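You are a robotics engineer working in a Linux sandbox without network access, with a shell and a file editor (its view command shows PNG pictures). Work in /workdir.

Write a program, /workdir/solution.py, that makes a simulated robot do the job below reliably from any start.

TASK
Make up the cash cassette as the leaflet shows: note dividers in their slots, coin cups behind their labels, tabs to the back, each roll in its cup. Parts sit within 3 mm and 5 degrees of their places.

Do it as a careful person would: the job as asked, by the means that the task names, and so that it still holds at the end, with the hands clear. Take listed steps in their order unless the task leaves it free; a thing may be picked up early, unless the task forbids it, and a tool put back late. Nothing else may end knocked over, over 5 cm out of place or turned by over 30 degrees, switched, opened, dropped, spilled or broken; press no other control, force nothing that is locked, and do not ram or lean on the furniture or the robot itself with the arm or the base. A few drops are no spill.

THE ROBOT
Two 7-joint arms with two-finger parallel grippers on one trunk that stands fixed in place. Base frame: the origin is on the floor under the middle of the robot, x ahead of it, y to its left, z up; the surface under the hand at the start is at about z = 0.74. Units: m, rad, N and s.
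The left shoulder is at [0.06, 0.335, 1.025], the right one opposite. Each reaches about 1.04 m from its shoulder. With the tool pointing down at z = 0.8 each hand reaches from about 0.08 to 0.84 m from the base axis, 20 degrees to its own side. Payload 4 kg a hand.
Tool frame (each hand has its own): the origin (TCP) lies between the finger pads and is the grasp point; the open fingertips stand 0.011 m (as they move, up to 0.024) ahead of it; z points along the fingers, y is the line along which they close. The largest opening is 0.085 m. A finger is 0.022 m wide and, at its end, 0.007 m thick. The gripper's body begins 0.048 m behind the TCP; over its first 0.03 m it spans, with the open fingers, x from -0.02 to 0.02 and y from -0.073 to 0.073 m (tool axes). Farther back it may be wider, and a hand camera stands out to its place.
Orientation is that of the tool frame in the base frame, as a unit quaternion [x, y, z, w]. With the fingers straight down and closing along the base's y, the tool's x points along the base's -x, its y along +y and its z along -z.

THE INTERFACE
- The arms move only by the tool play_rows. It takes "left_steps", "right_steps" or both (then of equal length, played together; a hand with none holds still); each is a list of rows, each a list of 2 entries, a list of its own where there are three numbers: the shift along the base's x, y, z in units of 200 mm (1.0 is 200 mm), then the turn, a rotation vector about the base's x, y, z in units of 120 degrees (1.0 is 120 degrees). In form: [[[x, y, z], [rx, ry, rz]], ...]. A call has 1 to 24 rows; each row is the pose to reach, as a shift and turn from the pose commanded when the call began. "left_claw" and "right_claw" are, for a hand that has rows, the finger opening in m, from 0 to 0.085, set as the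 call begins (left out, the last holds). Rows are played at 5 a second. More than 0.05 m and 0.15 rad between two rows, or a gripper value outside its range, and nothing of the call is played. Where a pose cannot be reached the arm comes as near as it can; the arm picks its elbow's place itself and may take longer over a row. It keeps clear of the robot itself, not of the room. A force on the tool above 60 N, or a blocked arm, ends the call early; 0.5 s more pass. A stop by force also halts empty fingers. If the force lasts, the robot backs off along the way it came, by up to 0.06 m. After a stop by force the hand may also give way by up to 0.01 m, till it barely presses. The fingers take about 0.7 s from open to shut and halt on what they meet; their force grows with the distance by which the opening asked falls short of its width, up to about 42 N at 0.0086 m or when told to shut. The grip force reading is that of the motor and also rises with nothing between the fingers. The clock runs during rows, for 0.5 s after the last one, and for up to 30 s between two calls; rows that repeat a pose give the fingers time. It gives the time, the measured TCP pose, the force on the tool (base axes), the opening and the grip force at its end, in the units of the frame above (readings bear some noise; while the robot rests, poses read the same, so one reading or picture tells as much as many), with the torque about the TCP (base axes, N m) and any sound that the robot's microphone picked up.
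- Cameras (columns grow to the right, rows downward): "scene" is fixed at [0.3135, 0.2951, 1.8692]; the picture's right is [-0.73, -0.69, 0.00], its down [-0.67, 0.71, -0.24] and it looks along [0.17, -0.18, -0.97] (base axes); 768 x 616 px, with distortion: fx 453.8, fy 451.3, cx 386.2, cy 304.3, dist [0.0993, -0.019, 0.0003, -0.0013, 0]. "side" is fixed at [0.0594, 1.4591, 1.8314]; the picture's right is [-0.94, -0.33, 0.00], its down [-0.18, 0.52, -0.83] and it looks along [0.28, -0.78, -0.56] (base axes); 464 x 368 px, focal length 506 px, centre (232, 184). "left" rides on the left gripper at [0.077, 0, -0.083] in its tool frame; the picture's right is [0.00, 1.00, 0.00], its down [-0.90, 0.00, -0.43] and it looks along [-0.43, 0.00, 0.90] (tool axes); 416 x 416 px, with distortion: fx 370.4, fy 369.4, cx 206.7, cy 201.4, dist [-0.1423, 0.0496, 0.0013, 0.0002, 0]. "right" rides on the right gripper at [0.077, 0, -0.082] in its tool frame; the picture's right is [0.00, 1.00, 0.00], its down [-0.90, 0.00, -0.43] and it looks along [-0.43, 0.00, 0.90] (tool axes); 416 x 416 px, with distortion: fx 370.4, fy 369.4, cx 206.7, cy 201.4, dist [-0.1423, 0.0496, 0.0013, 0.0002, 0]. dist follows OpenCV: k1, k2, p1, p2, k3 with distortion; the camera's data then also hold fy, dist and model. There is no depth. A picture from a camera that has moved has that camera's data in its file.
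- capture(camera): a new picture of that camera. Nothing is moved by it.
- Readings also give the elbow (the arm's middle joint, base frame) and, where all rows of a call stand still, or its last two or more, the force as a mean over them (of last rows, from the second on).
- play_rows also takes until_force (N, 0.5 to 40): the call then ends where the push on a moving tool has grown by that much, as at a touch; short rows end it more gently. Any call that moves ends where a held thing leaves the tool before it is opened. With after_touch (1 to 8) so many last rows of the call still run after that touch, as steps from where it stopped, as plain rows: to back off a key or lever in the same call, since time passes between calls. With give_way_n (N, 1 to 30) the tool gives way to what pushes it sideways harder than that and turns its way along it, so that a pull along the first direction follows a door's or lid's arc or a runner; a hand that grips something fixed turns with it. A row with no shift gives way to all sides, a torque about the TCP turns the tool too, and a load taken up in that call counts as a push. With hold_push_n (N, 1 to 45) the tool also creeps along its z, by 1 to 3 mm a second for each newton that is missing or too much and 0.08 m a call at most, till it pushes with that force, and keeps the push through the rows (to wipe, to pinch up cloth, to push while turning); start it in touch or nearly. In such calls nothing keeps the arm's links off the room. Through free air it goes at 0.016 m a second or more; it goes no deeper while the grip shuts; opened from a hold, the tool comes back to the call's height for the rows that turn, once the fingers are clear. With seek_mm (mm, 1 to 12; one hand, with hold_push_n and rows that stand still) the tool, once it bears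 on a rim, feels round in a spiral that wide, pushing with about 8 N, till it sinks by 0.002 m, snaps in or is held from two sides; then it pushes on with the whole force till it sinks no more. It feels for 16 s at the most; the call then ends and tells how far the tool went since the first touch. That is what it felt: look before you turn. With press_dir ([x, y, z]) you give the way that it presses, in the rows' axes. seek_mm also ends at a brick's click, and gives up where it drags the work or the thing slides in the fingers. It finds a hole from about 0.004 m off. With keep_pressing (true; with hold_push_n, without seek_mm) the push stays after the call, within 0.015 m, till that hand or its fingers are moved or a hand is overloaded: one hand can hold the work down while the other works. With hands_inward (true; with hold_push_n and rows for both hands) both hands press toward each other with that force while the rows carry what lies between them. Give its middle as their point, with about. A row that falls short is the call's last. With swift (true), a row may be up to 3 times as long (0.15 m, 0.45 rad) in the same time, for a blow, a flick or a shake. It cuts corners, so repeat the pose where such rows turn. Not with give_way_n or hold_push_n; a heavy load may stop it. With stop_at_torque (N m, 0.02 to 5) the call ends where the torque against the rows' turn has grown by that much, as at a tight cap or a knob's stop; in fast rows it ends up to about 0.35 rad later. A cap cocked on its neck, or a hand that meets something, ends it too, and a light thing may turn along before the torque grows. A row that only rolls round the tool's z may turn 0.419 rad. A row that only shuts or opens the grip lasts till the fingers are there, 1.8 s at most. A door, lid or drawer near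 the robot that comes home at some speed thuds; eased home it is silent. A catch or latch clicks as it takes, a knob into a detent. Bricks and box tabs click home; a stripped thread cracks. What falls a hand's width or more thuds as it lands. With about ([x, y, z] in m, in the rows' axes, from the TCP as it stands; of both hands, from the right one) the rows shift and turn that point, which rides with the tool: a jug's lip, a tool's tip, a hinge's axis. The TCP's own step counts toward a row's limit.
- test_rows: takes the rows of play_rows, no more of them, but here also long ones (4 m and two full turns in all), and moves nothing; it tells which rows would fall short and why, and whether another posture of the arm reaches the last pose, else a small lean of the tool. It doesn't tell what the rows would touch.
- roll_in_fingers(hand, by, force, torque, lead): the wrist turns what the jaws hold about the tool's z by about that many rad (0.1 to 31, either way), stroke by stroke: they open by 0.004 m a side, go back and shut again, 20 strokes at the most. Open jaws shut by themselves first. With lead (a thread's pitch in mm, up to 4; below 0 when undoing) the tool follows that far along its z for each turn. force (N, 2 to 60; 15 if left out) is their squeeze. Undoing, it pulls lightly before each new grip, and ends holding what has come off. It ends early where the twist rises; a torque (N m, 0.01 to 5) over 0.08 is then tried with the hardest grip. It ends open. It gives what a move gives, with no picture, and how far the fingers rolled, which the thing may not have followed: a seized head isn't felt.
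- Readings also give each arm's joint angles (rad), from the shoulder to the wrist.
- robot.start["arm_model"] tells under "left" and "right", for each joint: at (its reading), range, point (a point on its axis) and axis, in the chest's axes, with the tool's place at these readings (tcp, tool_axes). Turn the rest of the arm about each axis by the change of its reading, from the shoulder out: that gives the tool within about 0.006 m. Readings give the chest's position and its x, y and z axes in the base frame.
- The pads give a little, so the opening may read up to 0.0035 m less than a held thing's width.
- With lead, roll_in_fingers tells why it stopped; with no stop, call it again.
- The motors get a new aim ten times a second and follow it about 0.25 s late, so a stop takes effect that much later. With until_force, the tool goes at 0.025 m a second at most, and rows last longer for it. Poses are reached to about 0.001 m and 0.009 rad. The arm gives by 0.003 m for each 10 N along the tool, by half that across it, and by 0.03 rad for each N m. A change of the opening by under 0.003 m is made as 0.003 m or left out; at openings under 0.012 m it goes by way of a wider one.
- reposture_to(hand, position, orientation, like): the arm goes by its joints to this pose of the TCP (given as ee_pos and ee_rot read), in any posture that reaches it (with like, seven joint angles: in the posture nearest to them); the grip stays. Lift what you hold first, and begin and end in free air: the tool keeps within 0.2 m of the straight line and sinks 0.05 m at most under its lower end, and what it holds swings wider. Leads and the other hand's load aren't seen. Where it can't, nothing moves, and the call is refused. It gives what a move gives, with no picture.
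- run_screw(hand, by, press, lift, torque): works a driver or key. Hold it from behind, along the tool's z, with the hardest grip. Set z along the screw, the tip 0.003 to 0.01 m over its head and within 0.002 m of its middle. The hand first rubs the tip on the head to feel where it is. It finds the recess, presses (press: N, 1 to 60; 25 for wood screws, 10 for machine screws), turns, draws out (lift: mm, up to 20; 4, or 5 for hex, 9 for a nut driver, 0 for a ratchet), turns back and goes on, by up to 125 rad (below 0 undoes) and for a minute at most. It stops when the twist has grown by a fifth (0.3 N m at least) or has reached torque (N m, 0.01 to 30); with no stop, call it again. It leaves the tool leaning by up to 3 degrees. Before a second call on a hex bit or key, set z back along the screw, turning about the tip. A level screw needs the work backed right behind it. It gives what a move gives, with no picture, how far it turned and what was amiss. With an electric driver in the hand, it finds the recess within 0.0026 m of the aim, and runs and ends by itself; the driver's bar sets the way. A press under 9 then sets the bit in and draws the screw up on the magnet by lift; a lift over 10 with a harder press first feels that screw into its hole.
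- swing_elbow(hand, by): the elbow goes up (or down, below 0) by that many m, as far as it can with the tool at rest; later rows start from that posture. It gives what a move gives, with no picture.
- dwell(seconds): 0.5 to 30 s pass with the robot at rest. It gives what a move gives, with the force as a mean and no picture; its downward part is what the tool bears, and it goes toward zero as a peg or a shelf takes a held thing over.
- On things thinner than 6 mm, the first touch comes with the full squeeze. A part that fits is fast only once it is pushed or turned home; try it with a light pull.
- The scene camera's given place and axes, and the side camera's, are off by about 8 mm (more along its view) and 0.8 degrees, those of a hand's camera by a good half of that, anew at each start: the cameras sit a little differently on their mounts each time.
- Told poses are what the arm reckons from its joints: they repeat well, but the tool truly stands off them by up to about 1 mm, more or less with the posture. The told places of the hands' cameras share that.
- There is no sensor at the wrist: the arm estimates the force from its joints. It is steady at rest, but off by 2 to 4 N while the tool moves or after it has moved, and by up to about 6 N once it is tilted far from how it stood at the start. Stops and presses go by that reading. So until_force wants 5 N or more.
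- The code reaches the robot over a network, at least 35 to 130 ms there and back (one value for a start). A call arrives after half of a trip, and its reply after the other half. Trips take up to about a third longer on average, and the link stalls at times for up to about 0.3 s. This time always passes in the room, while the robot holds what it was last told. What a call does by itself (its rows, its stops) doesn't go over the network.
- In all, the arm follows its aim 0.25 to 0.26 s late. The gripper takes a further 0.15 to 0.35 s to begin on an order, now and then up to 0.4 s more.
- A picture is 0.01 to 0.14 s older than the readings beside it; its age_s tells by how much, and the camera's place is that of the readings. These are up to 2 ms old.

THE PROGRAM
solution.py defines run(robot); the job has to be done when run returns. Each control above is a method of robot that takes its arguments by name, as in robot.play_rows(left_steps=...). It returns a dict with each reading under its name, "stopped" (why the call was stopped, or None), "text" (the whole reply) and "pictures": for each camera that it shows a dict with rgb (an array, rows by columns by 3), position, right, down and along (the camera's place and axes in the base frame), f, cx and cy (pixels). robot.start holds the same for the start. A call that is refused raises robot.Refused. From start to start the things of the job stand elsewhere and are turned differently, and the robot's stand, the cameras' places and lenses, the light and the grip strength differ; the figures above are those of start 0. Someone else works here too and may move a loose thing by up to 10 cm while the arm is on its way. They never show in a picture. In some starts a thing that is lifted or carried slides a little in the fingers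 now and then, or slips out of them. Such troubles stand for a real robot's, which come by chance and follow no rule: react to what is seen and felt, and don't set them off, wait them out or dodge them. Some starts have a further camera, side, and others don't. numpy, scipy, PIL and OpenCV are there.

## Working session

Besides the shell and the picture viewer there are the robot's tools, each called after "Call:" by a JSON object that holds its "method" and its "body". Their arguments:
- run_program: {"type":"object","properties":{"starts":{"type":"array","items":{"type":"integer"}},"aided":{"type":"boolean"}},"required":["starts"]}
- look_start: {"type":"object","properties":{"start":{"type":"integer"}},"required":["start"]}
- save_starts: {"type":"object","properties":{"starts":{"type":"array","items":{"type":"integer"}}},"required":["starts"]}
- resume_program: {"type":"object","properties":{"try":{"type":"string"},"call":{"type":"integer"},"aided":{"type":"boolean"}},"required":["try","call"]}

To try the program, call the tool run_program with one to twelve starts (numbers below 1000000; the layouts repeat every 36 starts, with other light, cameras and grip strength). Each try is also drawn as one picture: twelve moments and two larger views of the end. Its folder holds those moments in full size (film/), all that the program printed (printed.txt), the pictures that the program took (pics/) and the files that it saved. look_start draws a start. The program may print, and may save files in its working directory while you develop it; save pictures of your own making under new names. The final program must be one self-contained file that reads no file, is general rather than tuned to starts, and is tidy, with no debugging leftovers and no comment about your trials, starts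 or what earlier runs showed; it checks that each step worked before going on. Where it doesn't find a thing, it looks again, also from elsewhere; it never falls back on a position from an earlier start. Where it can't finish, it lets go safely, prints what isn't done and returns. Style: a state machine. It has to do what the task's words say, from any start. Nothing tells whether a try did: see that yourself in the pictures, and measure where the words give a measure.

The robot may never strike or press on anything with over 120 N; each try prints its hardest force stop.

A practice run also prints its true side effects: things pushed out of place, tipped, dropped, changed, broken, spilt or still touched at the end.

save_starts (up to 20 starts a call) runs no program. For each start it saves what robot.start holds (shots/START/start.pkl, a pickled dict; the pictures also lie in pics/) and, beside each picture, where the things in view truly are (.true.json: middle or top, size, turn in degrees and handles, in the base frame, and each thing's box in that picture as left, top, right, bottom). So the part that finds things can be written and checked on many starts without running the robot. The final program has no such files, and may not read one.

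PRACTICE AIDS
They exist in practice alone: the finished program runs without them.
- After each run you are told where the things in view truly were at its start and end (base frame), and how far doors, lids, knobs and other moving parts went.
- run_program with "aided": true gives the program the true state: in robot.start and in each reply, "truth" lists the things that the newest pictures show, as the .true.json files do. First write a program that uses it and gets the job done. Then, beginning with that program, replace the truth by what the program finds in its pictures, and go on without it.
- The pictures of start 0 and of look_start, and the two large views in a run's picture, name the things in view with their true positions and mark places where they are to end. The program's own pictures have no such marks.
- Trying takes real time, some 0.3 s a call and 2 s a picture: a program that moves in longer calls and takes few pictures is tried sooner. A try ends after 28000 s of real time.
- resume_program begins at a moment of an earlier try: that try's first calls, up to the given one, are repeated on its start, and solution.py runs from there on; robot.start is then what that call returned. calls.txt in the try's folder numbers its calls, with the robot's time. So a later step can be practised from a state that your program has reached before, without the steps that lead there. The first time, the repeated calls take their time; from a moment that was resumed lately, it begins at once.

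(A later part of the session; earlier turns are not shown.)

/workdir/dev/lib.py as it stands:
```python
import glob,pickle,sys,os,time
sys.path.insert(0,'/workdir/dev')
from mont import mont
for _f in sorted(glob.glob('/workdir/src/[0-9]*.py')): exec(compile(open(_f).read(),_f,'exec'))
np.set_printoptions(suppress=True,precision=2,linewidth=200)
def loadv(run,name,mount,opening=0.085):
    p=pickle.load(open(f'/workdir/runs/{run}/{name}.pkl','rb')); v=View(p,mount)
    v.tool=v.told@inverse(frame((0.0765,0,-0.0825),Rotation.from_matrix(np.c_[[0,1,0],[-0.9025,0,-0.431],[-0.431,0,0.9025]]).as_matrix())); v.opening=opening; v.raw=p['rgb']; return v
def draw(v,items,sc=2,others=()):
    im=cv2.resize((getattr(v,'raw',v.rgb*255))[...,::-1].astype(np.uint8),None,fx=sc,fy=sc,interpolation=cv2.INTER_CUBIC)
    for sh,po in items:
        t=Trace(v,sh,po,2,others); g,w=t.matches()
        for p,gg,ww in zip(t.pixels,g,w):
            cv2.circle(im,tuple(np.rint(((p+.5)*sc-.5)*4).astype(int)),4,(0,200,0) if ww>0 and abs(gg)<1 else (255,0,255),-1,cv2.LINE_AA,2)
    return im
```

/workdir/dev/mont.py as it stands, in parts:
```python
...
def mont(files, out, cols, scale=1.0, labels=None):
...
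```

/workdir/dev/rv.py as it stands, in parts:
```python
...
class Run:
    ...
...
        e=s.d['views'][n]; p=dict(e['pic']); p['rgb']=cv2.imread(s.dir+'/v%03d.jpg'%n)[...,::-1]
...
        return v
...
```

```bash
cd /workdir && cat src/80_job* dev/hook.py dev/drop.py dev/lg dev/rv.py dev/ed.py
```

```text
# ---------------------------------------------------------------- the state machine

class State(Enum):
    SET_UP = auto()
    CHOOSE = auto()
    FIND = auto()
    PLAN = auto()
    PULL_RACK = auto()
    GRASP = auto()
    CARRY = auto()
    ALIGN = auto()
    LOWER = auto()
    RELEASE = auto()
    CHECK = auto()
    INSPECT = auto()
    RETURN_RACK = auto()
    FINISH = auto()
    DONE = auto()


MOST_TRIES = 3
CASSETTE_SPOTS = [(0.58, 0.0), (0.5, 0.15), (0.5, -0.15), (0.66, 0.0)]
CALIBRATION_VIEWS = [  # x and y of the spot on the cassette, distance, spin, pitch
    (-0.08, 0.06, 0.28, 70, 0), (-0.08, 0.06, 0.26, 0, 0), (-0.08, 0.06, 0.28, -100, 0),
    (-0.08, -0.06, 0.22, 0, 30), (0.04, 0.06, 0.26, 0, 30)]
SEARCH_SPOTS = {"left": [(0.0, 0.36), (0.12, 0.36), (-0.08, 0.5), (0.1, 0.55), (-0.08, 0.25), (0.0, 0.05)],
                "right": [(-0.04, -0.32), (0.17, -0.31), (-0.06, -0.47), (0.12, -0.48), (0.05, -0.22), (0.0, -0.05)]}


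class Job:
    def __init__(self, robot):
        readings = dict(robot.start)
        self.robot = robot
        self.arms = {name: Arm(robot, name, readings) for name in ("left", "right")}
        self.arm = self.arms["right"]
        self.scene = self.thing = self.plan = self.view = None
        self.grip = None              # the tool's pose in the frame of the thing that it holds
        self.blocked = self.inspections = self.pushes = 0

    def run(self):
        state = State.SET_UP
        while state is not State.DONE:
            state = getattr(self, "on_" + state.name.lower())()

    # ------------------------------------------------------------ moving and looking

    def other(self, arm):
        return self.arms["left" if arm.name == "right" else "right"]

    def travel(self, arm, goal, height=CLEAR_HEIGHT, **options):
        """Go up, across and down, round the front of the leaflet."""
        start, end = at_least(arm.pose, height), at_least(goal, height)
        return arm.move(start, *(round_leaflet(self.scene, start, end) if self.scene else []), end, goal, **options)

    def park(self, arm):
        if apart(arm.pose, arm.rest)[0] > 0.02:
            self.travel(arm, arm.rest)
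        if arm.is_twisted():
            arm.straighten(arm.rest)

    def use(self, arm):
        self.park(self.other(arm))
        self.arm = arm

    def look_at(self, arm, target, distance, slant=(0, 5), spin=0):
        """A picture from about that far, the line of sight turned from plumb by so many degrees about x and y."""
        bulk = Bulk([(LEAFLET, self.scene.middle @ LEAFLET_FOOT), (hand_boxes(WIDE), self.other(arm).pose)])
        options = [(abs(aside) / 15 + abs(ahead) / 25 + abs(more) / 60 + farther / 0.05,
                    arm.viewpoint(target, distance + farther, turn(*np.add(slant, (aside, -ahead)) * DEG)
                                  @ attitude((spin + more) * DEG, PLUMB)))
                   for aside, ahead, more, farther in itertools.product(
                       (0, 10, -10), range(-20, 41, 10), (0, 30, -30), (0, 0.05, 0.12))]
        poses = [pose for _, pose in sorted(options, key=lambda option: option[0] + arm.strain(option[1]))]
        pose = next((pose for pose in poses if bulk.room(
            hand_boxes(WIDE), raised(pose, -0.03), UP * 0.09, enough=0.02) > 0.015), poses[0])
        if not near(arm.pose, pose, 0.01, 3 * DEG):
            self.travel(arm, pose, claw=WIDE)
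        view = arm.look()
        view.cover(hand_boxes(self.other(arm).opening), self.other(arm).pose)
        return view

    def look_around(self, arm, target):
        return [self.look_at(arm, target, 0.27, slant) for slant in ((-21, 12), (0, -20), (21, 12))]

    def search(self, arm, things, distance=0.43):
        """Look over the table from one spot after another until none of the things is missing."""
        for x, y in SEARCH_SPOTS[arm.name]:
            if any(thing.missing for thing in things):
                self.use(arm)
                self.scene.update(self.look_at(arm, carry(self.scene.middle, (x, y, 0.02)), distance), things)

    def calibrate_camera(self, arm):
        """Find the cassette, and by views of it how the hand's camera sits; gives its pose and the views."""
        for x, y in CASSETTE_SPOTS:
            self.travel(arm, arm.viewpoint(np.array([x, y, TABLE + 0.02]), 0.46, attitude(0, PLUMB)), claw=WIDE)
            views = [arm.look()]
            cassette = find_cassette(views[0])
            if cassette is None:
                continue
            cassette = on_table(cassette)
            for x, y, distance, spin, pitch in CALIBRATION_VIEWS:
                spot = carry(cassette, (x, y * arm.side, 0.02))
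                self.travel(arm, arm.viewpoint(spot, distance, attitude(spin * DEG * arm.side, pitch * DEG)))
                views.append(arm.look())
            span = np.array([20 * MM, 20 * MM, 10 * MM, 0, 0, 1.5 * DEG])
            fits = [locate([view], CASSETTE, cassette, span, slack=FREE) for view in views]
            for _ in range(2):
                cassette = calibrate(views, [fit.pose for fit in fits])
                fits = [refine([view], CASSETTE, cassette, FREE) for view in views]
            if np.median([refine([view], CASSETTE, cassette, SNUG / 10).quality for view in views]) > 0.55:
                arm.mount.white = white_of(views[0], cassette)
                return cassette, views
            arm.mount.error = np.eye(4)
        return None, []

    def look_at_seat(self):
        """A picture from the working hand, and one from the side; none where the cassette isn't in its place."""
        helper = self.other(self.arm)
        side = self.look_at(helper, np.r_[self.thing.seat[:2, 3], TABLE + 0.065], 0.31, (-47 * helper.side, 0), 90 * helper.side)
        views = [self.arm.look(), side]
        return views if self.scene.follow_cassette(*views) else []

    def holds(self):
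        return -4 * MM < self.arm.opening - self.plan.grasp.width < 3 * MM and self.arm.opening > 0.3 * MM

    def measure_grip(self, views):
        """See where the thing sits in the fingers; it can slide only in the plane of the pads."""
        thing, across = self.thing, np.abs(self.grip[:3, 1]) > 0.7
        span = np.r_[10 * MM * ~across, 10 * DEG * across]
        play = np.r_[1.5 * MM * across, 0.8 * DEG * ~across]
        fit = thing.fit(views, [thing.pose], span, self.scene.parts(thing), 3, play)
        if fit.quality > 0.45:
            thing.pose, self.grip = fit.pose, inverse(fit.pose) @ self.arm.pose
        return fit.quality > 0.45

    def let_go(self):
        self.arm.set_fingers(self.plan.grasp.opening)
        self.arm.move(at_least(raised(self.arm.pose, 0.02), CLEAR_HEIGHT + 0.02), pace=STEADY)
        self.grip = None

    # ------------------------------------------------------------ the states

    def on_set_up(self):
        for arm in self.arms.values():
            arm.straighten(arm.rest)
        for arm in self.arms.values():
            self.use(arm)
            cassette, views = self.calibrate_camera(arm)
            if cassette is None:
                return State.FINISH
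            self.scene = self.scene or Scene(cassette, read_labels(views, cassette))
            self.search(arm, [thing for thing in self.scene.things if thing.hand == arm.name])
        self.scene.rack_home = self.scene.rack
        return State.CHOOSE

    def on_choose(self):
        self.thing = next((thing for thing in self.scene.things if not thing.seated and thing.tries < MOST_TRIES), None)
        return State.FIND if self.thing else State.INSPECT

    def on_find(self):
        thing, arm = self.thing, self.arms[self.thing.hand]
        thing.tries += 1
        if thing.tries > MOST_TRIES:
            return State.CHOOSE
        for searcher in (arm, self.other(arm)):
            self.search(searcher, [thing], 0.43 if thing.tries % 2 else 0.33)
        if not thing.missing:
            self.use(arm)
            self.view = self.look_at(arm, carry(thing.pose, thing.shape.core).mean(0), 0.24)
            self.scene.update(self.view, [other for other in self.scene.things if not other.seated
                                          and (other.pose is None or apart(other.pose, thing.pose)[0] < 0.2)])
        return State.FIND if thing.missing else State.PLAN

    def on_plan(self):
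        thing = self.thing
        self.plan = plan_move(self.arm, thing, thing.pose, thing.seat, self.scene.bulk(thing))
        if self.plan:
            thing.pose = self.plan.pose
            return State.GRASP
        return State.PULL_RACK if thing in self.scene.racked else State.FIND

    def drive_rack(self, shove):
        start = shove.path[0]
        self.travel(self.arm, raised(start, HOVER), claw=shove.opening)
        if self.arm.feel(start):
            self.arm.feel(*shove.path[1:], force=15.0)
        self.scene.rack = levelled(self.arm.pose @ inverse(shove.path[-1]) @ shove.end)
        self.scene.rack[2, 3] = TABLE
        back = self.arm.pose @ inverse(shove.path[1]) @ start
        self.arm.move(back, at_least(back, CLEAR_HEIGHT), pace=STEADY)
        self.scene.follow_rack(self.look_at(self.arm, self.scene.rack[:3, 3], 0.27))

    def on_pull_rack(self):
        shove = plan_pull(self.arm, self.scene)
        if shove:
            self.drive_rack(shove)
        return State.FIND

    def on_grasp(self):
        arm, thing, grasp = self.arm, self.thing, self.plan.grasp
        if not self.travel(arm, raised(thing.pose @ grasp.pose, HOVER), claw=grasp.opening):
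            return State.FIND
        last = arm.look()
        shape, poses, others = thing.shape, thing.rivals(thing.pose), self.scene.parts(thing)
        if thing in self.scene.racked:
            shape, poses = loaded_rack(self.scene.racked.values()), [self.scene.rack]
            others = self.scene.parts(RACK, *self.scene.racked)
        fits = [locate([self.view, last], shape, pose, FLAT * 0.3, others) for pose in poses]
        fit = max(fits, key=lambda fit: fit.quality)
        if refine([last], shape, fit.pose, SNUG / 2, others).quality < 0.45:
            return State.FIND
        thing.pose = fit.pose @ inverse(poses[0]) @ thing.pose
        if fit is not fits[0]:
            return State.PLAN
        tool = thing.pose @ grasp.pose
        if arm.feel(raised(tool, HOVER * 0.8), tool) or apart(arm.pose, tool)[0] < 2 * MM:
            arm.set_fingers(0.0)
            if self.holds():
                self.grip, self.blocked = grasp.pose, 0
                return State.CARRY
        self.let_go()
        return State.FIND

    def on_carry(self):
        arm, thing = self.arm, self.thing
        above, *route = plan_route(arm, self.scene, thing, self.grip, thing.seat)
        self.scene.racked.pop(thing, None)
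        if (arm.feel(raised(arm.pose, 0.02), force=15.0)
                and arm.move(above, *route, pace=STEADY, swift=True) and self.holds()):
            return State.ALIGN
        self.let_go()
        return State.FIND

    def way_in(self):
        """The tool's poses from above the seat down to where the thing is let go."""
        thing = self.thing
        height = release_height(self.scene.bulk(thing), grasping_boxes(self.plan.grasp), thing.seat @ self.grip, 0.1)
        steps = thing.entry(self.blocked)
        last = shift(*steps[-1][:2, 3], max(height, 0.5 * MM))
        return [thing.seat @ step @ self.grip for step in (at_least(steps[0], height + 3 * MM), *steps[1:], last)]

    def on_align(self):
        arm = self.arm
        for _ in range(3):
            self.thing.pose = arm.pose @ inverse(self.grip)
            views = self.look_at_seat()
            if not (self.holds() and views and self.measure_grip(views)):
                self.let_go()
                return State.FIND
            mouth = self.way_in()[0]
            there = near(arm.pose, mouth, 2 * MM, 2 * DEG)
            arm.feel(at_least(mouth, arm.pose[2, 3]), mouth)
            if there:
                break
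        return State.LOWER

    def on_lower(self):
        arm, (mouth, *steps, last) = self.arm, self.way_in()
        if not steps or (arm.feel(steps[0], pace=CREEP) and arm.move(*steps[1:], pace=CREEP)):
            arm.feel(last, pace=CREEP * 1.5)
        if not self.holds() or arm.pose[2, 3] < max(last[2, 3] + 3 * MM, (self.thing.seat @ self.grip)[2, 3] + 11 * MM):
            return State.RELEASE
        self.blocked += 1
        if self.blocked == 4:
            return State.RELEASE
        arm.move(at_least(arm.pose, mouth[2, 3] + 8 * MM), pace=SLOW)
        return State.ALIGN

    def on_release(self):
        self.let_go()
        return State.CHECK

    def on_check(self):
        thing = self.thing
        thing.pose = thing.seat
        views = self.look_at_seat()
        if views:
            fit = thing.fit(views, thing.rivals(thing.seat), FLAT * [1, 0.3, 0, 0, 0, 0.3], self.scene.parts(thing), 1, SNUG / 2)
            thing.pose, thing.seated = fit.pose, fit.quality > 0.5
        return State.CHOOSE

    def on_inspect(self):
        return State.RETURN_RACK

    def on_return_rack(self):
        scene = self.scene
        if scene.rack is None or self.pushes == 3 or rack_astray(scene, scene.rack) < 0.5:
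            return State.FINISH
        self.pushes += 1
        self.use(self.arms["right"])
        scene.follow_rack(self.look_at(self.arm, scene.rack[:3, 3], 0.27))
        shove = plan_push(self.arm, scene)
        if shove:
            self.drive_rack(shove)
        return State.RETURN_RACK

    def on_finish(self):
        for arm in (self.arm, self.other(self.arm)):
            self.park(arm)
        undone = [thing.name for thing in self.scene.things if not thing.seated] if self.scene else ["everything"]
        print("Not done: " + ", ".join(undone) if undone else "The cassette is made up.")
        return State.DONE


def run(robot):
    Job(robot).run()


# ================= development hooks
import pickle as _pk, time as _time, traceback as _tb
np.set_printoptions(suppress=True,precision=1,linewidth=200)
_log=open('log.txt','w',buffering=1); _N={'view':0,'call':0,'job':None,'truth':None}
def LOG(*a): print(*a,file=_log)
_NAMES=dict(zip(COINS,['one cent','two cent','five cent','ten cent','twenty cent','fifty cent','one euro','two euro']))
def _six(p): return untwist(p)/[MM,MM,MM,DEG,DEG,DEG]
def _truths(thing):
    n='note divider' if isinstance(thing,Divider) else _NAMES[thing.name.rsplit(' ',1)[0]]+' '+thing.name.rsplit(' ',1)[1]
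    return [t for t in _N['truth'] or [] if t['name']==n] or [t for t in _N.get('last',{}).values() if t['name']==n]
def _vs_truth(thing,pose):
    T=_N['truth']
    if not T or pose is None: return ''
    n='note divider' if isinstance(thing,Divider) else _NAMES[thing.name.rsplit(' ',1)[0]]+' '+thing.name.rsplit(' ',1)[1]
    c=carry(pose,thing.shape.bounds.mean(0)); T=[t for t in T if t['name']==n]
    if not T: return ''
    t=min(T,key=lambda t:np.linalg.norm(c-t['centre']))
    return 'err%s yaw%.0f tilt%s'%((c-t['centre'])/MM,wrap(heading(pose)/DEG-t['yaw']-90*(n[0]!='n'),thing.turns*10),t['tilt'])
class _Robot:
    def __init__(s,r): s._r=r; s.start=r.start; s.Refused=r.Refused
    def __getattr__(s,n):
        f=getattr(s._r,n)
        def g(**k):
            _N['call']+=1
            try: o=f(**k)
            except s.Refused as e: LOG('   REFUSED',n,e); raise
            if o.get('truth'): _N['truth']=o['truth']; _N.setdefault('last',{}).update({t['name']:t for t in o['truth']})
            if n=='capture': _N['pic']=o['pictures'][k['camera']]
            elif o.get('stopped') or 'reach' in o['text'] or 'sound' in o['text'].lower() or 'heard' in o['text'].lower():
                LOG('   #%d'%_N['call'],'STOP',o.get('stopped'),'|',' '.join(l for l in o['text'].split('\n') if not l.startswith(('left_','right_','chest','time_s')))[:300])
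            if n=='reposture_to': LOG('   reposture',k['hand'])
            return o
        return g
def _wrap(cls,name,after):
    f=getattr(cls,name)
    def g(self,*a,**k):
        r=f(self,*a,**k); after(self,r,*a,**k); return r
    setattr(cls,name,g)
def _a_look(arm,v):
    _N['view']+=1; v.n=_N['view']; p=dict(_N['pic']); rgb=p.pop('rgb')
    cv2.imwrite('v%03d.jpg'%v.n,np.asarray(rgb)[...,::-1],[cv2.IMWRITE_JPEG_QUALITY,97,cv2.IMWRITE_JPEG_SAMPLING_FACTOR,cv2.IMWRITE_JPEG_SAMPLING_FACTOR_444])
    _N.setdefault('views',{})[v.n]=dict(pic=p,tool=arm.pose,opening=arm.opening,arm=arm.name,truth=_N['truth'],call=_N['call'])
_wrap(Arm,'look',_a_look)
def _a_feel(arm,r,*goals,**k):
    if not r: LOG('   feel stop: off',(arm.pose[:3,3]-goals[-1][:3,3])/MM,'F',arm.read('contact_force'),'w %.1f'%(arm.opening/MM))
_wrap(Arm,'feel',_a_feel)
_wrap(Arm,'set_fingers',lambda arm,r,o:LOG('   fingers %.0f: w %.1f f %.0f F'%(o/MM,arm.opening/MM,arm.read('grip_force')),arm.read('contact_force')))
def _a_fit(t,fit,views,poses,span,others,guesses=1,play=0.):
    J=_N['job']; pose=poses[0]
    if J.thing is t and not t.missing:
        LOG('   fit v%d q%.2f s%.2f tint%.2f d'%(views[0].n,fit.quality,fit.share,t.tint(views[0],fit.pose)),_six(inverse(pose)@fit.pose),_vs_truth(t,fit.pose))
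        _N.setdefault('fits',[]).append(dict(views=[(v.n,v.told,v.covers) for v in views],name=t.name,start=pose,pose=fit.pose,span=span,play=play,q=fit.quality,state=_N['state'],seat=t.seat,cassette=J.scene.cassette,grasp=J.plan and J.plan.grasp.pose,poses={x.name:x.pose for x in J.scene.things},rack=J.scene.rack))
_wrap(Thing,'fit',_a_fit)
_wrap(Scene,'_sight_cassette',lambda s,f,v:LOG('   %s v%d q%.2f'%('anchor' if f.quality>.55 else 'WEAK CASSETTE',v.n,f.quality),_six(inverse(s.middle)@f.pose)))
_wrap(Scene,'follow_rack',lambda s,r,v:LOG('   rack v%d'%v.n,s.rack_missing,None if s.rack is None else _six(s.rack)[[0,1,5]],[_vs_truth(d,d.pose) for d in s.racked][:1]))
_wrap(Scene,'update',lambda s,r,v,things:any(t.missing for t in things) and LOG('   update v%d missing'%v.n,[t.name for t in things if t.missing]))
def _a_cal(J,r,arm):
    LOG('   cal',arm.name,None if r[0] is None else _six(r[0])[[0,1,5]],_six(arm.mount.error),np.round(arm.mount.white*100),r[0] is not None and read_labels(r[1],r[0]))
_wrap(Job,'calibrate_camera',_a_cal)
def _state(name):
    f=getattr(Job,name)
    def g(J):
        t=_time.process_time(); c=_N['call']; _N['state']=name[3:]
        if name=='on_find': LOG('%s try %d #%d t%.0f'%(J.thing.name.upper(),J.thing.tries+1,c,J.arm.readings['time_s']),*([(np.array(x['centre'])/MM,x['yaw'],x['tilt']) for x in _truths(J.thing)] if J.thing.tries else []))
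        r=f(J); x=''
        if name=='on_plan' and r is State.GRASP:
            g=J.plan.grasp.pose; x='%s tip%s pitch%.0f spin%.0f>%.0f cost%.1f'%(J.plan.arm.name,carry(g,(0,0,.024))/MM,np.arcsin(g[2,0])/DEG,heading(J.thing.pose@g)/DEG,heading(J.thing.seat@g)/DEG,J.plan.cost)
        if name=='on_set_up' and J.scene: x='\n      '.join(['']+[t.name+' '+_vs_truth(t,t.pose) for t in J.scene.things if _vs_truth(t,t.pose)])
        if name=='on_check' and J.thing.pose is not None: x='off %.1f mm %.1f deg'%tuple(np.array(J.thing.off_seat())/(MM,DEG))
        if name in('on_lower','on_carry'): x='F%s w%.1f'%(J.arm.read('contact_force'),J.arm.opening/MM)+(' TWISTED %s'%J.arm.read('joint angles') if J.arm.is_twisted() else '')
        if name not in('on_choose','on_release'): LOG(' %s>%s #%d cpu%.1f'%(name[3:],r.name,_N['call'],_time.process_time()-t),x)
        if name=='on_choose' and J.thing and STOP_AT and J.thing.name==STOP_AT: return State.RETURN_RACK
        return r
    setattr(Job,name,g)
for _n in [n for n in dir(Job) if n.startswith('on_')]: _state(_n)
STOP_AT=None
#EXTRA
def run(robot):
    J=None
    try:
        J=_N['job']=Job(_Robot(robot)); J.run()
    except Exception:
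        LOG(_tb.format_exc()); print(_tb.format_exc()[-400:])
    if J and J.scene: print('t%.0f'%J.arm.readings['time_s'],'tries',{t.name:t.tries for t in J.scene.things if t.tries>1})
    _pk.dump(dict(drops=_N.get('drops'),views=_N.get('views'),fits=_N.get('fits'),cassette=J.scene and J.scene.cassette,mounts={n:(a.mount.error,a.mount.white) for n,a in J.arms.items()}),open('data.pkl','wb'))
_rng=None
def _drop_move(J,above,route):
    arm=J.arm; poses=[]
    for a,b in zip([arm.pose,above]+route,[above]+route):
        if not near(a,b,.1*MM,.001): poses+=arm.leg(a,b,STEADY,.25)
    k=int(_rng.integers(0,max(len(poses)-3,1))); start=arm.pose
    for i in range(0,k,24): arm._play(poses[i:min(i+24,k)],arm.pose,swift=True)
    arm._play(poses[k:k+3],arm.pose,claw=J.plan.grasp.width+.003,swift=True)
def _carry(J):
    global _rng
    t=J.thing; arm=J.arm; i=J.scene.things.index(t)
    if _rng is None:
        seed=int(abs(J.robot.start['left_ee_pos'][0])*1e4+abs(J.robot.start['right_ee_pos'][1])*1e4); _rng=np.random.default_rng(seed); _N['mode']=seed%3; LOG('MODE',_N['mode'])
    m=_N['mode']
    if not (m==0 and i<3 or m==1 and 3<=i<11 and _rng.random()<.6 or m!=1 and i>=11 and _rng.random()<.8): return _carry0(J)
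    above,*route=plan_route(arm,J.scene,t,J.grip,t.seat); J.scene.racked.pop(t,None)
    arm.feel(raised(arm.pose,.02),force=15.); _drop_move(J,above,route)
    last=arm.pose@inverse(J.grip); J.let_go(); t.pose=None; t.tries=9
    V=J.look_around(arm,np.r_[last[:2,3],TABLE+.025])
    tr=[x for v in V for x in (_N['views'][v.n]['truth'] or [])]
    _N.setdefault('drops',[]).append(dict(name=t.name,last=last,views=[v.n for v in V],truth=_truths(t),poses={x.name:x.pose for x in J.scene.things},seated=[x.name for x in J.scene.things if x.seated],rack=J.scene.rack,cassette=J.scene.cassette,mat=J.scene.mat))
    LOG(' DROP',t.name,'v%d'%V[0].n,_six(last)[:3],*[(np.array(x['centre'])/MM,x['yaw'],x['tilt']) for x in _truths(t)])
    if m==0 and i==2 or m==1 and i==10: return State.FINISH
    return State.CHOOSE
_carry0=Job.on_carry; Job.on_carry=_carry
_choose0=Job.on_choose
def _choose(J):
    r=_choose0(J)
    return State.FINISH if _N.get('mode')==1 and isinstance(J.thing,Roll) else r
Job.on_choose=_choose
MOST_TRIES=2
#!/bin/bash
# usage: lg run from to
cat /workdir/runs/$1/log.txt | sed 's/  */ /g; s/\[ /[/g; s/ \]/]/g; s/stopped in row//; s/the force on the tool changed.*/force/; s/the held thing left.*/LEFT THE TOOL/; s/ cpu0\.[0-9]//' | cut -c1-${W:-150} | grep -v -E "find>PLAN|grasp>CARRY|align>LOWER|fingers [1-9]|^ [0-9a-z ]* (cup|roll|divider) err|${X:-anchor}" | awk -v a="$2" -v b="$3" '$0~a{p=1} p&&b!=""&&$0~b{exit} p{print}'
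from lib import *
class Run:
    def __init__(s,name):
        s.dir=glob.glob(f'/workdir/runs/{name}')[0]; s.d=pickle.load(open(s.dir+'/data.pkl','rb')); s.m={}
        for h,(e,w) in s.d['mounts'].items(): m=Mount(); m.error,m.white=e,w; s.m[h]=m
        s.cas=s.d['cassette']
    def view(s,n,told=None,covers=None):
        e=s.d['views'][n]; p=dict(e['pic']); p['rgb']=cv2.imread(s.dir+'/v%03d.jpg'%n)[...,::-1]
        v=View(p,s.m[e['arm']],e['tool'],e['opening']); v.raw=p['rgb']; v.n=n; v.truth=e['truth']; v.tool=e['tool']; v.opening=e['opening']
        if told is not None: v.told,v.covers=told,covers
        return v
    def scene(s,f):
        sc=Scene(f.get('cassette',s.cas),range(8)); sc.rack=f['rack']
        for t in sc.things: t.pose=f['poses'][t.name]; t.missing=t.pose is None
        return sc
    def fit(s,n):
        f=[f for f in s.d['fits'] if n in [v[0] for v in f['views']]]
        if not f: return None
        f=f[-1]; sc=s.scene(f); t=[t for t in sc.things if t.name==f['name']][0]
        return f,sc,t,[s.view(*v) for v in f['views']]
if __name__=='__main__':
    R=Run(sys.argv[1]); cols,scale=int(sys.argv[2]),float(sys.argv[3]); ims=[]
    for a in sys.argv[4:]:
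        n=int(a.rstrip('r')); x=None if a.endswith('r') else R.fit(n)
        if x: f,sc,t,V=x; ims.append(draw([v for v in V if v.n==n][0],[(t.shape,f['pose'])],scale,sc.parts(t)))
        else: ims.append(draw(R.view(n),[],scale))
    mont(ims,'/workdir/view/a.png',cols,1,labels=sys.argv[4:])
def sub(p,*pairs):
    p='/workdir/src/'+p; s=open(p).read()
    for a,b in zip(pairs[::2],pairs[1::2]):
        assert a in s,(p,a)
        s=s.replace(a,b)
    open(p,'w').write(s)
def between(p,a,b,new):
    p='/workdir/src/'+p; s=open(p).read(); i=s.index(a); j=s.index(b,i+1) if b else len(s)
    open(p,'w').write(s[:i]+new+s[j:])
```

```bash
cd /workdir && cat dev/lib.py dev/mont.py; nproc; free -g | head -2; for s in 0 3 5 6 8 11 12 14 16; do echo == $s; grep -E "DROP|left the tool|WEAK|try [23]" runs/009_start$s/log.txt | cut -c1-150 | sed 's/  */ /g'; done
```

```text
import glob,pickle,sys,os,time
sys.path.insert(0,'/workdir/dev')
from mont import mont
for _f in sorted(glob.glob('/workdir/src/[0-9]*.py')): exec(compile(open(_f).read(),_f,'exec'))
np.set_printoptions(suppress=True,precision=2,linewidth=200)
def loadv(run,name,mount,opening=0.085):
    p=pickle.load(open(f'/workdir/runs/{run}/{name}.pkl','rb')); v=View(p,mount)
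    v.tool=v.told@inverse(frame((0.0765,0,-0.0825),Rotation.from_matrix(np.c_[[0,1,0],[-0.9025,0,-0.431],[-0.431,0,0.9025]]).as_matrix())); v.opening=opening; v.raw=p['rgb']; return v
def draw(v,items,sc=2,others=()):
    im=cv2.resize((getattr(v,'raw',v.rgb*255))[...,::-1].astype(np.uint8),None,fx=sc,fy=sc,interpolation=cv2.INTER_CUBIC)
    for sh,po in items:
        t=Trace(v,sh,po,2,others); g,w=t.matches()
        for p,gg,ww in zip(t.pixels,g,w):
            cv2.circle(im,tuple(np.rint(((p+.5)*sc-.5)*4).astype(int)),4,(0,200,0) if ww>0 and abs(gg)<1 else (255,0,255),-1,cv2.LINE_AA,2)
    return im
import sys, cv2, numpy as np
def mont(files, out, cols, scale=1.0, labels=None):
    ims=[cv2.imread(f) if isinstance(f,str) else f for f in files]
    ims=[cv2.resize(i,None,fx=scale,fy=scale,interpolation=cv2.INTER_CUBIC if scale>1 else cv2.INTER_AREA) for i in ims]
    h=max(i.shape[0] for i in ims); w=max(i.shape[1] for i in ims)
    rows=(len(ims)+cols-1)//cols
    M=np.zeros((rows*h,cols*w,3),np.uint8)
    for k,i in enumerate(ims):
        r,c=divmod(k,cols); M[r*h:r*h+i.shape[0],c*w:c*w+i.shape[1]]=i
        if labels: cv2.putText(M,str(labels[k]),(c*w+4,r*h+18),0,0.6,(0,255,255),2)
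    cv2.imwrite(out,M)
if __name__=='__main__':
    mont(sys.argv[4:],sys.argv[1],int(sys.argv[2]),float(sys.argv[3]),labels=[f.split('/')[-1][:-4] for f in sys.argv[4:]])
2
               total        used        free      shared  buff/cache   available
Mem:               3           0           3           0           0           3
== 0
 DROP 1 ct roll v108 [ 502.2 -115.5 797.8] (array([ 508., -158., 785.]), 0.0, 90)
 DROP 2 ct roll v113 [ 503.2 -373.9 799.4] (array([ 530., -427., 760.]), 174.0, 90)
 DROP 5 ct roll v118 [503.6 66. 800.9] (array([502., 62., 788.]), 1.0, 90)
 DROP 10 ct roll v123 [ 492.9 -309.6 801.9] (array([ 492., -318., 763.]), -55.0, 86)
 DROP 20 ct roll v128 [ 503.3 -255.9 800.8] (array([ 543., -270., 761.]), 173.0, 90)
 DROP 1 euro roll v161 [ 503.3 -110.1 801.7]
 DROP 2 euro roll v166 [ 502.8 -153.8 804.6]
== 3
LEFT NOTE DIVIDER try 2 #88 t205 (array([ 697., -138., 771.]), 180.0, 0) (array([697., -50., 771.]), -180.0, 0) (array([ 799., -346., 769.]), -109.0
 DROP 50 ct cup v87 [657.8 257.2 814.3] (array([669., 241., 767.]), -79.0, 0)
 DROP 2 euro cup v100 [601.5 -11.2 813.6] (array([615., 44., 828.]), -120.0, 7)
== 5
 DROP 1 ct roll v111 [ 440.8 -354.9 798.1] (array([ 441., -352., 761.]), -37.0, 87)
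 DROP 2 ct roll v116 [452.8 -81.1 801. ] (array([ 453., -132., 787.]), 0.0, 90)
 DROP 5 ct roll v121 [ 452.1 -101.3 800.9] (array([ 453., -145., 788.]), 0.0, 90)
 DROP 10 ct roll v126 [453.7 21.5 800. ] (array([453., 21., 787.]), -59.0, 90)
 DROP 20 ct roll v131 [ 452.8 -171.5 800.6] (array([ 453., -223., 761.]), 1.0, 83)
50 CT ROLL try 2 #378 t716
50 CT ROLL try 3 #385 t726
 DROP 1 euro roll v140 [ 452.9 -132.5 802.1]
 DROP 2 euro roll v145 [ 452.7 -154. 803.5]
== 6
 DROP right note divider v19 [ 646.9 -187.2 811.6] (array([ 649., -241., 764.]), -85.0, 0) (array([ 720., -253., 769.]), -75.0, 0) (array([ 750., -
 DROP middle note divider v24 [ 648.3 -229.9 814.7] (array([ 639., -241., 757.]), -89.0, 48) (array([ 644., -237., 757.]), -89.0, 48) (array([ 752.
 DROP left note divider v29 [ 649.9 -236.1 815.9] (array([ 639., -241., 757.]), -90.0, 50) (array([ 644., -236., 757.]), -90.0, 50) (array([ 647., 
== 8
 DROP right note divider v21 [ 598.8 -279.3 811.1] (array([ 603., -288., 764.]), -103.0, 0) (array([ 694., -294., 769.]), -103.0, 0) (array([ 725.,
 DROP middle note divider v26 [ 686.2 -294.6 810.2] (array([ 603., -288., 764.]), -103.0, 0) (array([ 695., -295., 769.]), -103.0, 5) (array([ 725.
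 DROP left note divider v31 [ 596.3 -275.9 810. ] (array([ 575., -286., 762.]), -95.0, 27) (array([ 636., -265., 769.]), -95.0, 5) (array([ 611., -
== 11
 DROP right note divider v19 [ 696.1 -160.6 810.9] (array([ 689., -174., 763.]), -158.0, 86) (array([ 761., -388., 769.]), -88.0, 0) (array([ 793.,
 DROP middle note divider v24 [ 698. -219.1 812.6] (array([ 689., -174., 763.]), -158.0, 86) (array([ 709., -261., 764.]), -38.0, 75) (array([ 793
LEFT NOTE DIVIDER try 2 #75 t169 (array([ 689., -174., 763.]), -158.0, 86) (array([ 709., -261., 764.]), -38.0, 75) (array([ 780., -385., 769.]), -
 DROP left note divider v31 [ 707.5 -386.4 816.4] (array([ 689., -174., 763.]), -158.0, 86) (array([ 709., -261., 764.]), -38.0, 75) (array([ 722.,
== 12
MIDDLE NOTE DIVIDER try 2 #67 t154 (array([646., 12., 771.]), -180.0, 0) (array([ 780., -224., 769.]), -102.0, 0) (array([ 809., -230., 769.]), -10
 DROP 5 ct cup v62 [509.4 285.4 814.6] (array([522., 296., 760.]), 103.0, 90)
10 CT CUP try 2 #179 t369 (array([490., 351., 767.]), -75.0, 0)
10 CT CUP try 3 #183 t374 (array([490., 351., 767.]), -75.0, 0)
 DROP 20 ct cup v71 [551.5 202.5 814.4] (array([623., 219., 797.]), -83.0, 31)
 DROP 50 ct cup v76 [645.8 575.6 814.6] (array([672., 627., 760.]), 61.0, 90)
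== 14
 DROP 2 ct roll v118 [ 486.2 -402. 798.9] (array([ 503., -404., 762.]), -56.0, 93)
 DROP 5 ct roll v123 [ 465. -251.1 800.8] (array([ 461., -234., 761.]), 168.0, 90)
 DROP 10 ct roll v128 [ 454.3 -186.6 801. ] (array([ 435., -221., 767.]), 126.0, 62)
20 CT ROLL try 2 #365 t713 (array([ 527., -352., 761.]), -90.0, 90)
 DROP 20 ct roll v135 [ 455.7 -351.6 802.1] (array([ 458., -343., 761.]), -16.0, 90)
 DROP 50 ct roll v140 [ 452.7 -401.8 803. ]
 DROP 2 euro roll v153 [ 436.1 -251.4 803.3]
== 16
 DROP right note divider v19 [ 646.6 -156.3 812.2] (array([ 638., -202., 775.]), -147.0, 89) (array([ 740., -303., 769.]), -113.0, 0) (array([ 769.
 DROP middle note divider v24 [ 650. -304.5 812.8] (array([ 638., -202., 775.]), -147.0, 89) (array([ 654., -302., 760.]), -107.0, 86) (array([ 76
 DROP left note divider v29 [646.2 40.3 814.8] (array([ 638., -202., 775.]), -147.0, 89) (array([ 654., -302., 760.]), -107.0, 86) (array([642., 2
```

```bash
cd /workdir && cat > dev/t.py <<'E'
from rv import *
ims=[];L=[]
for s in (6,8,11,16,3,12):
    R=Run('009_start%d'%s)
    for d in R.d['drops']:
        ims.append(draw(R.view(d['views'][0]),[],1)); L.append('%d %s'%(s,d['name'][:9]))
mont(ims,'/workdir/view/a.png',6,.7,L)
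ims=[];L=[]
for s in (0,5,14):
    R=Run('009_start%d'%s)
    for d in R.d['drops']:
        ims.append(draw(R.view(d['views'][0]),[],1)); L.append('%d %s'%(s,d['name'][:9]))
mont(ims,'/workdir/view/b.png',7,.6,L)
E
python3 dev/t.py
```

```text
(no output)
```

View /workdir/view/a.png

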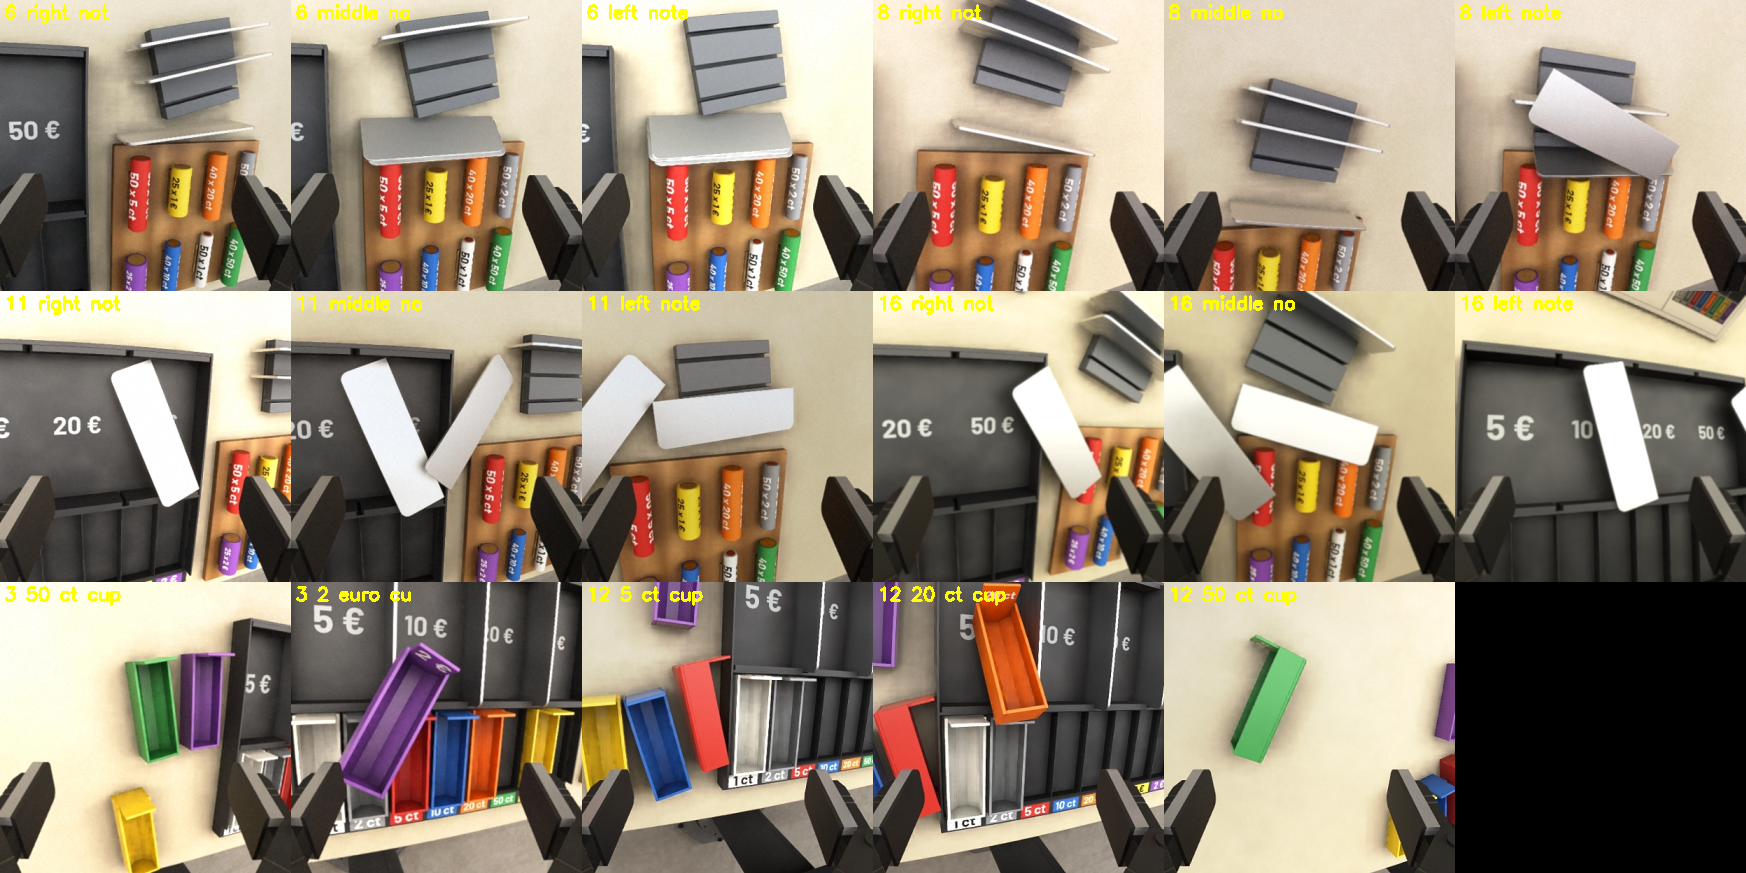

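View /workdir/view/b.png

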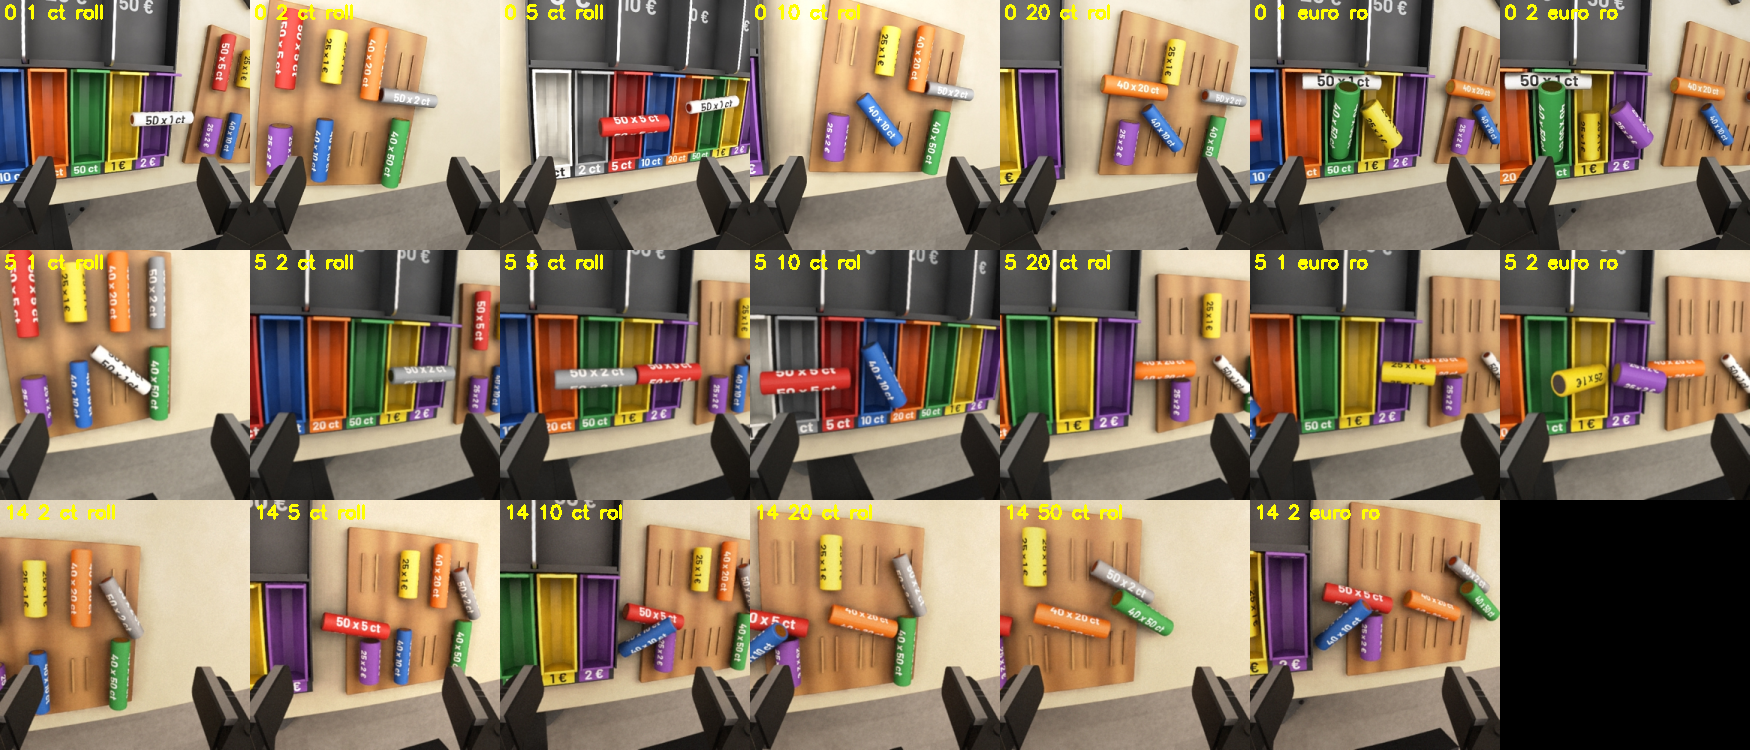

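```bash
cd /workdir && cat > dev/t.py <<'E'
from rv import *
print(cv2.__version__, hasattr(cv2,'createLineSegmentDetector'))
R=Run('009_start16'); d=R.d['drops'][2]; v=R.view(d['views'][1])
R=Run('009_start11'); d=R.d['drops'][2]; w=R.view(d['views'][1])
R=Run('009_start12'); d=R.d['drops'][2]; u=R.view(d['views'][2])
mont([x.raw[...,::-1][60:360,60:360] for x in (v,w,u)],'/workdir/view/a.png',3,1.8)
E
python3 dev/t.py
```

```text
4.12.0 True
```

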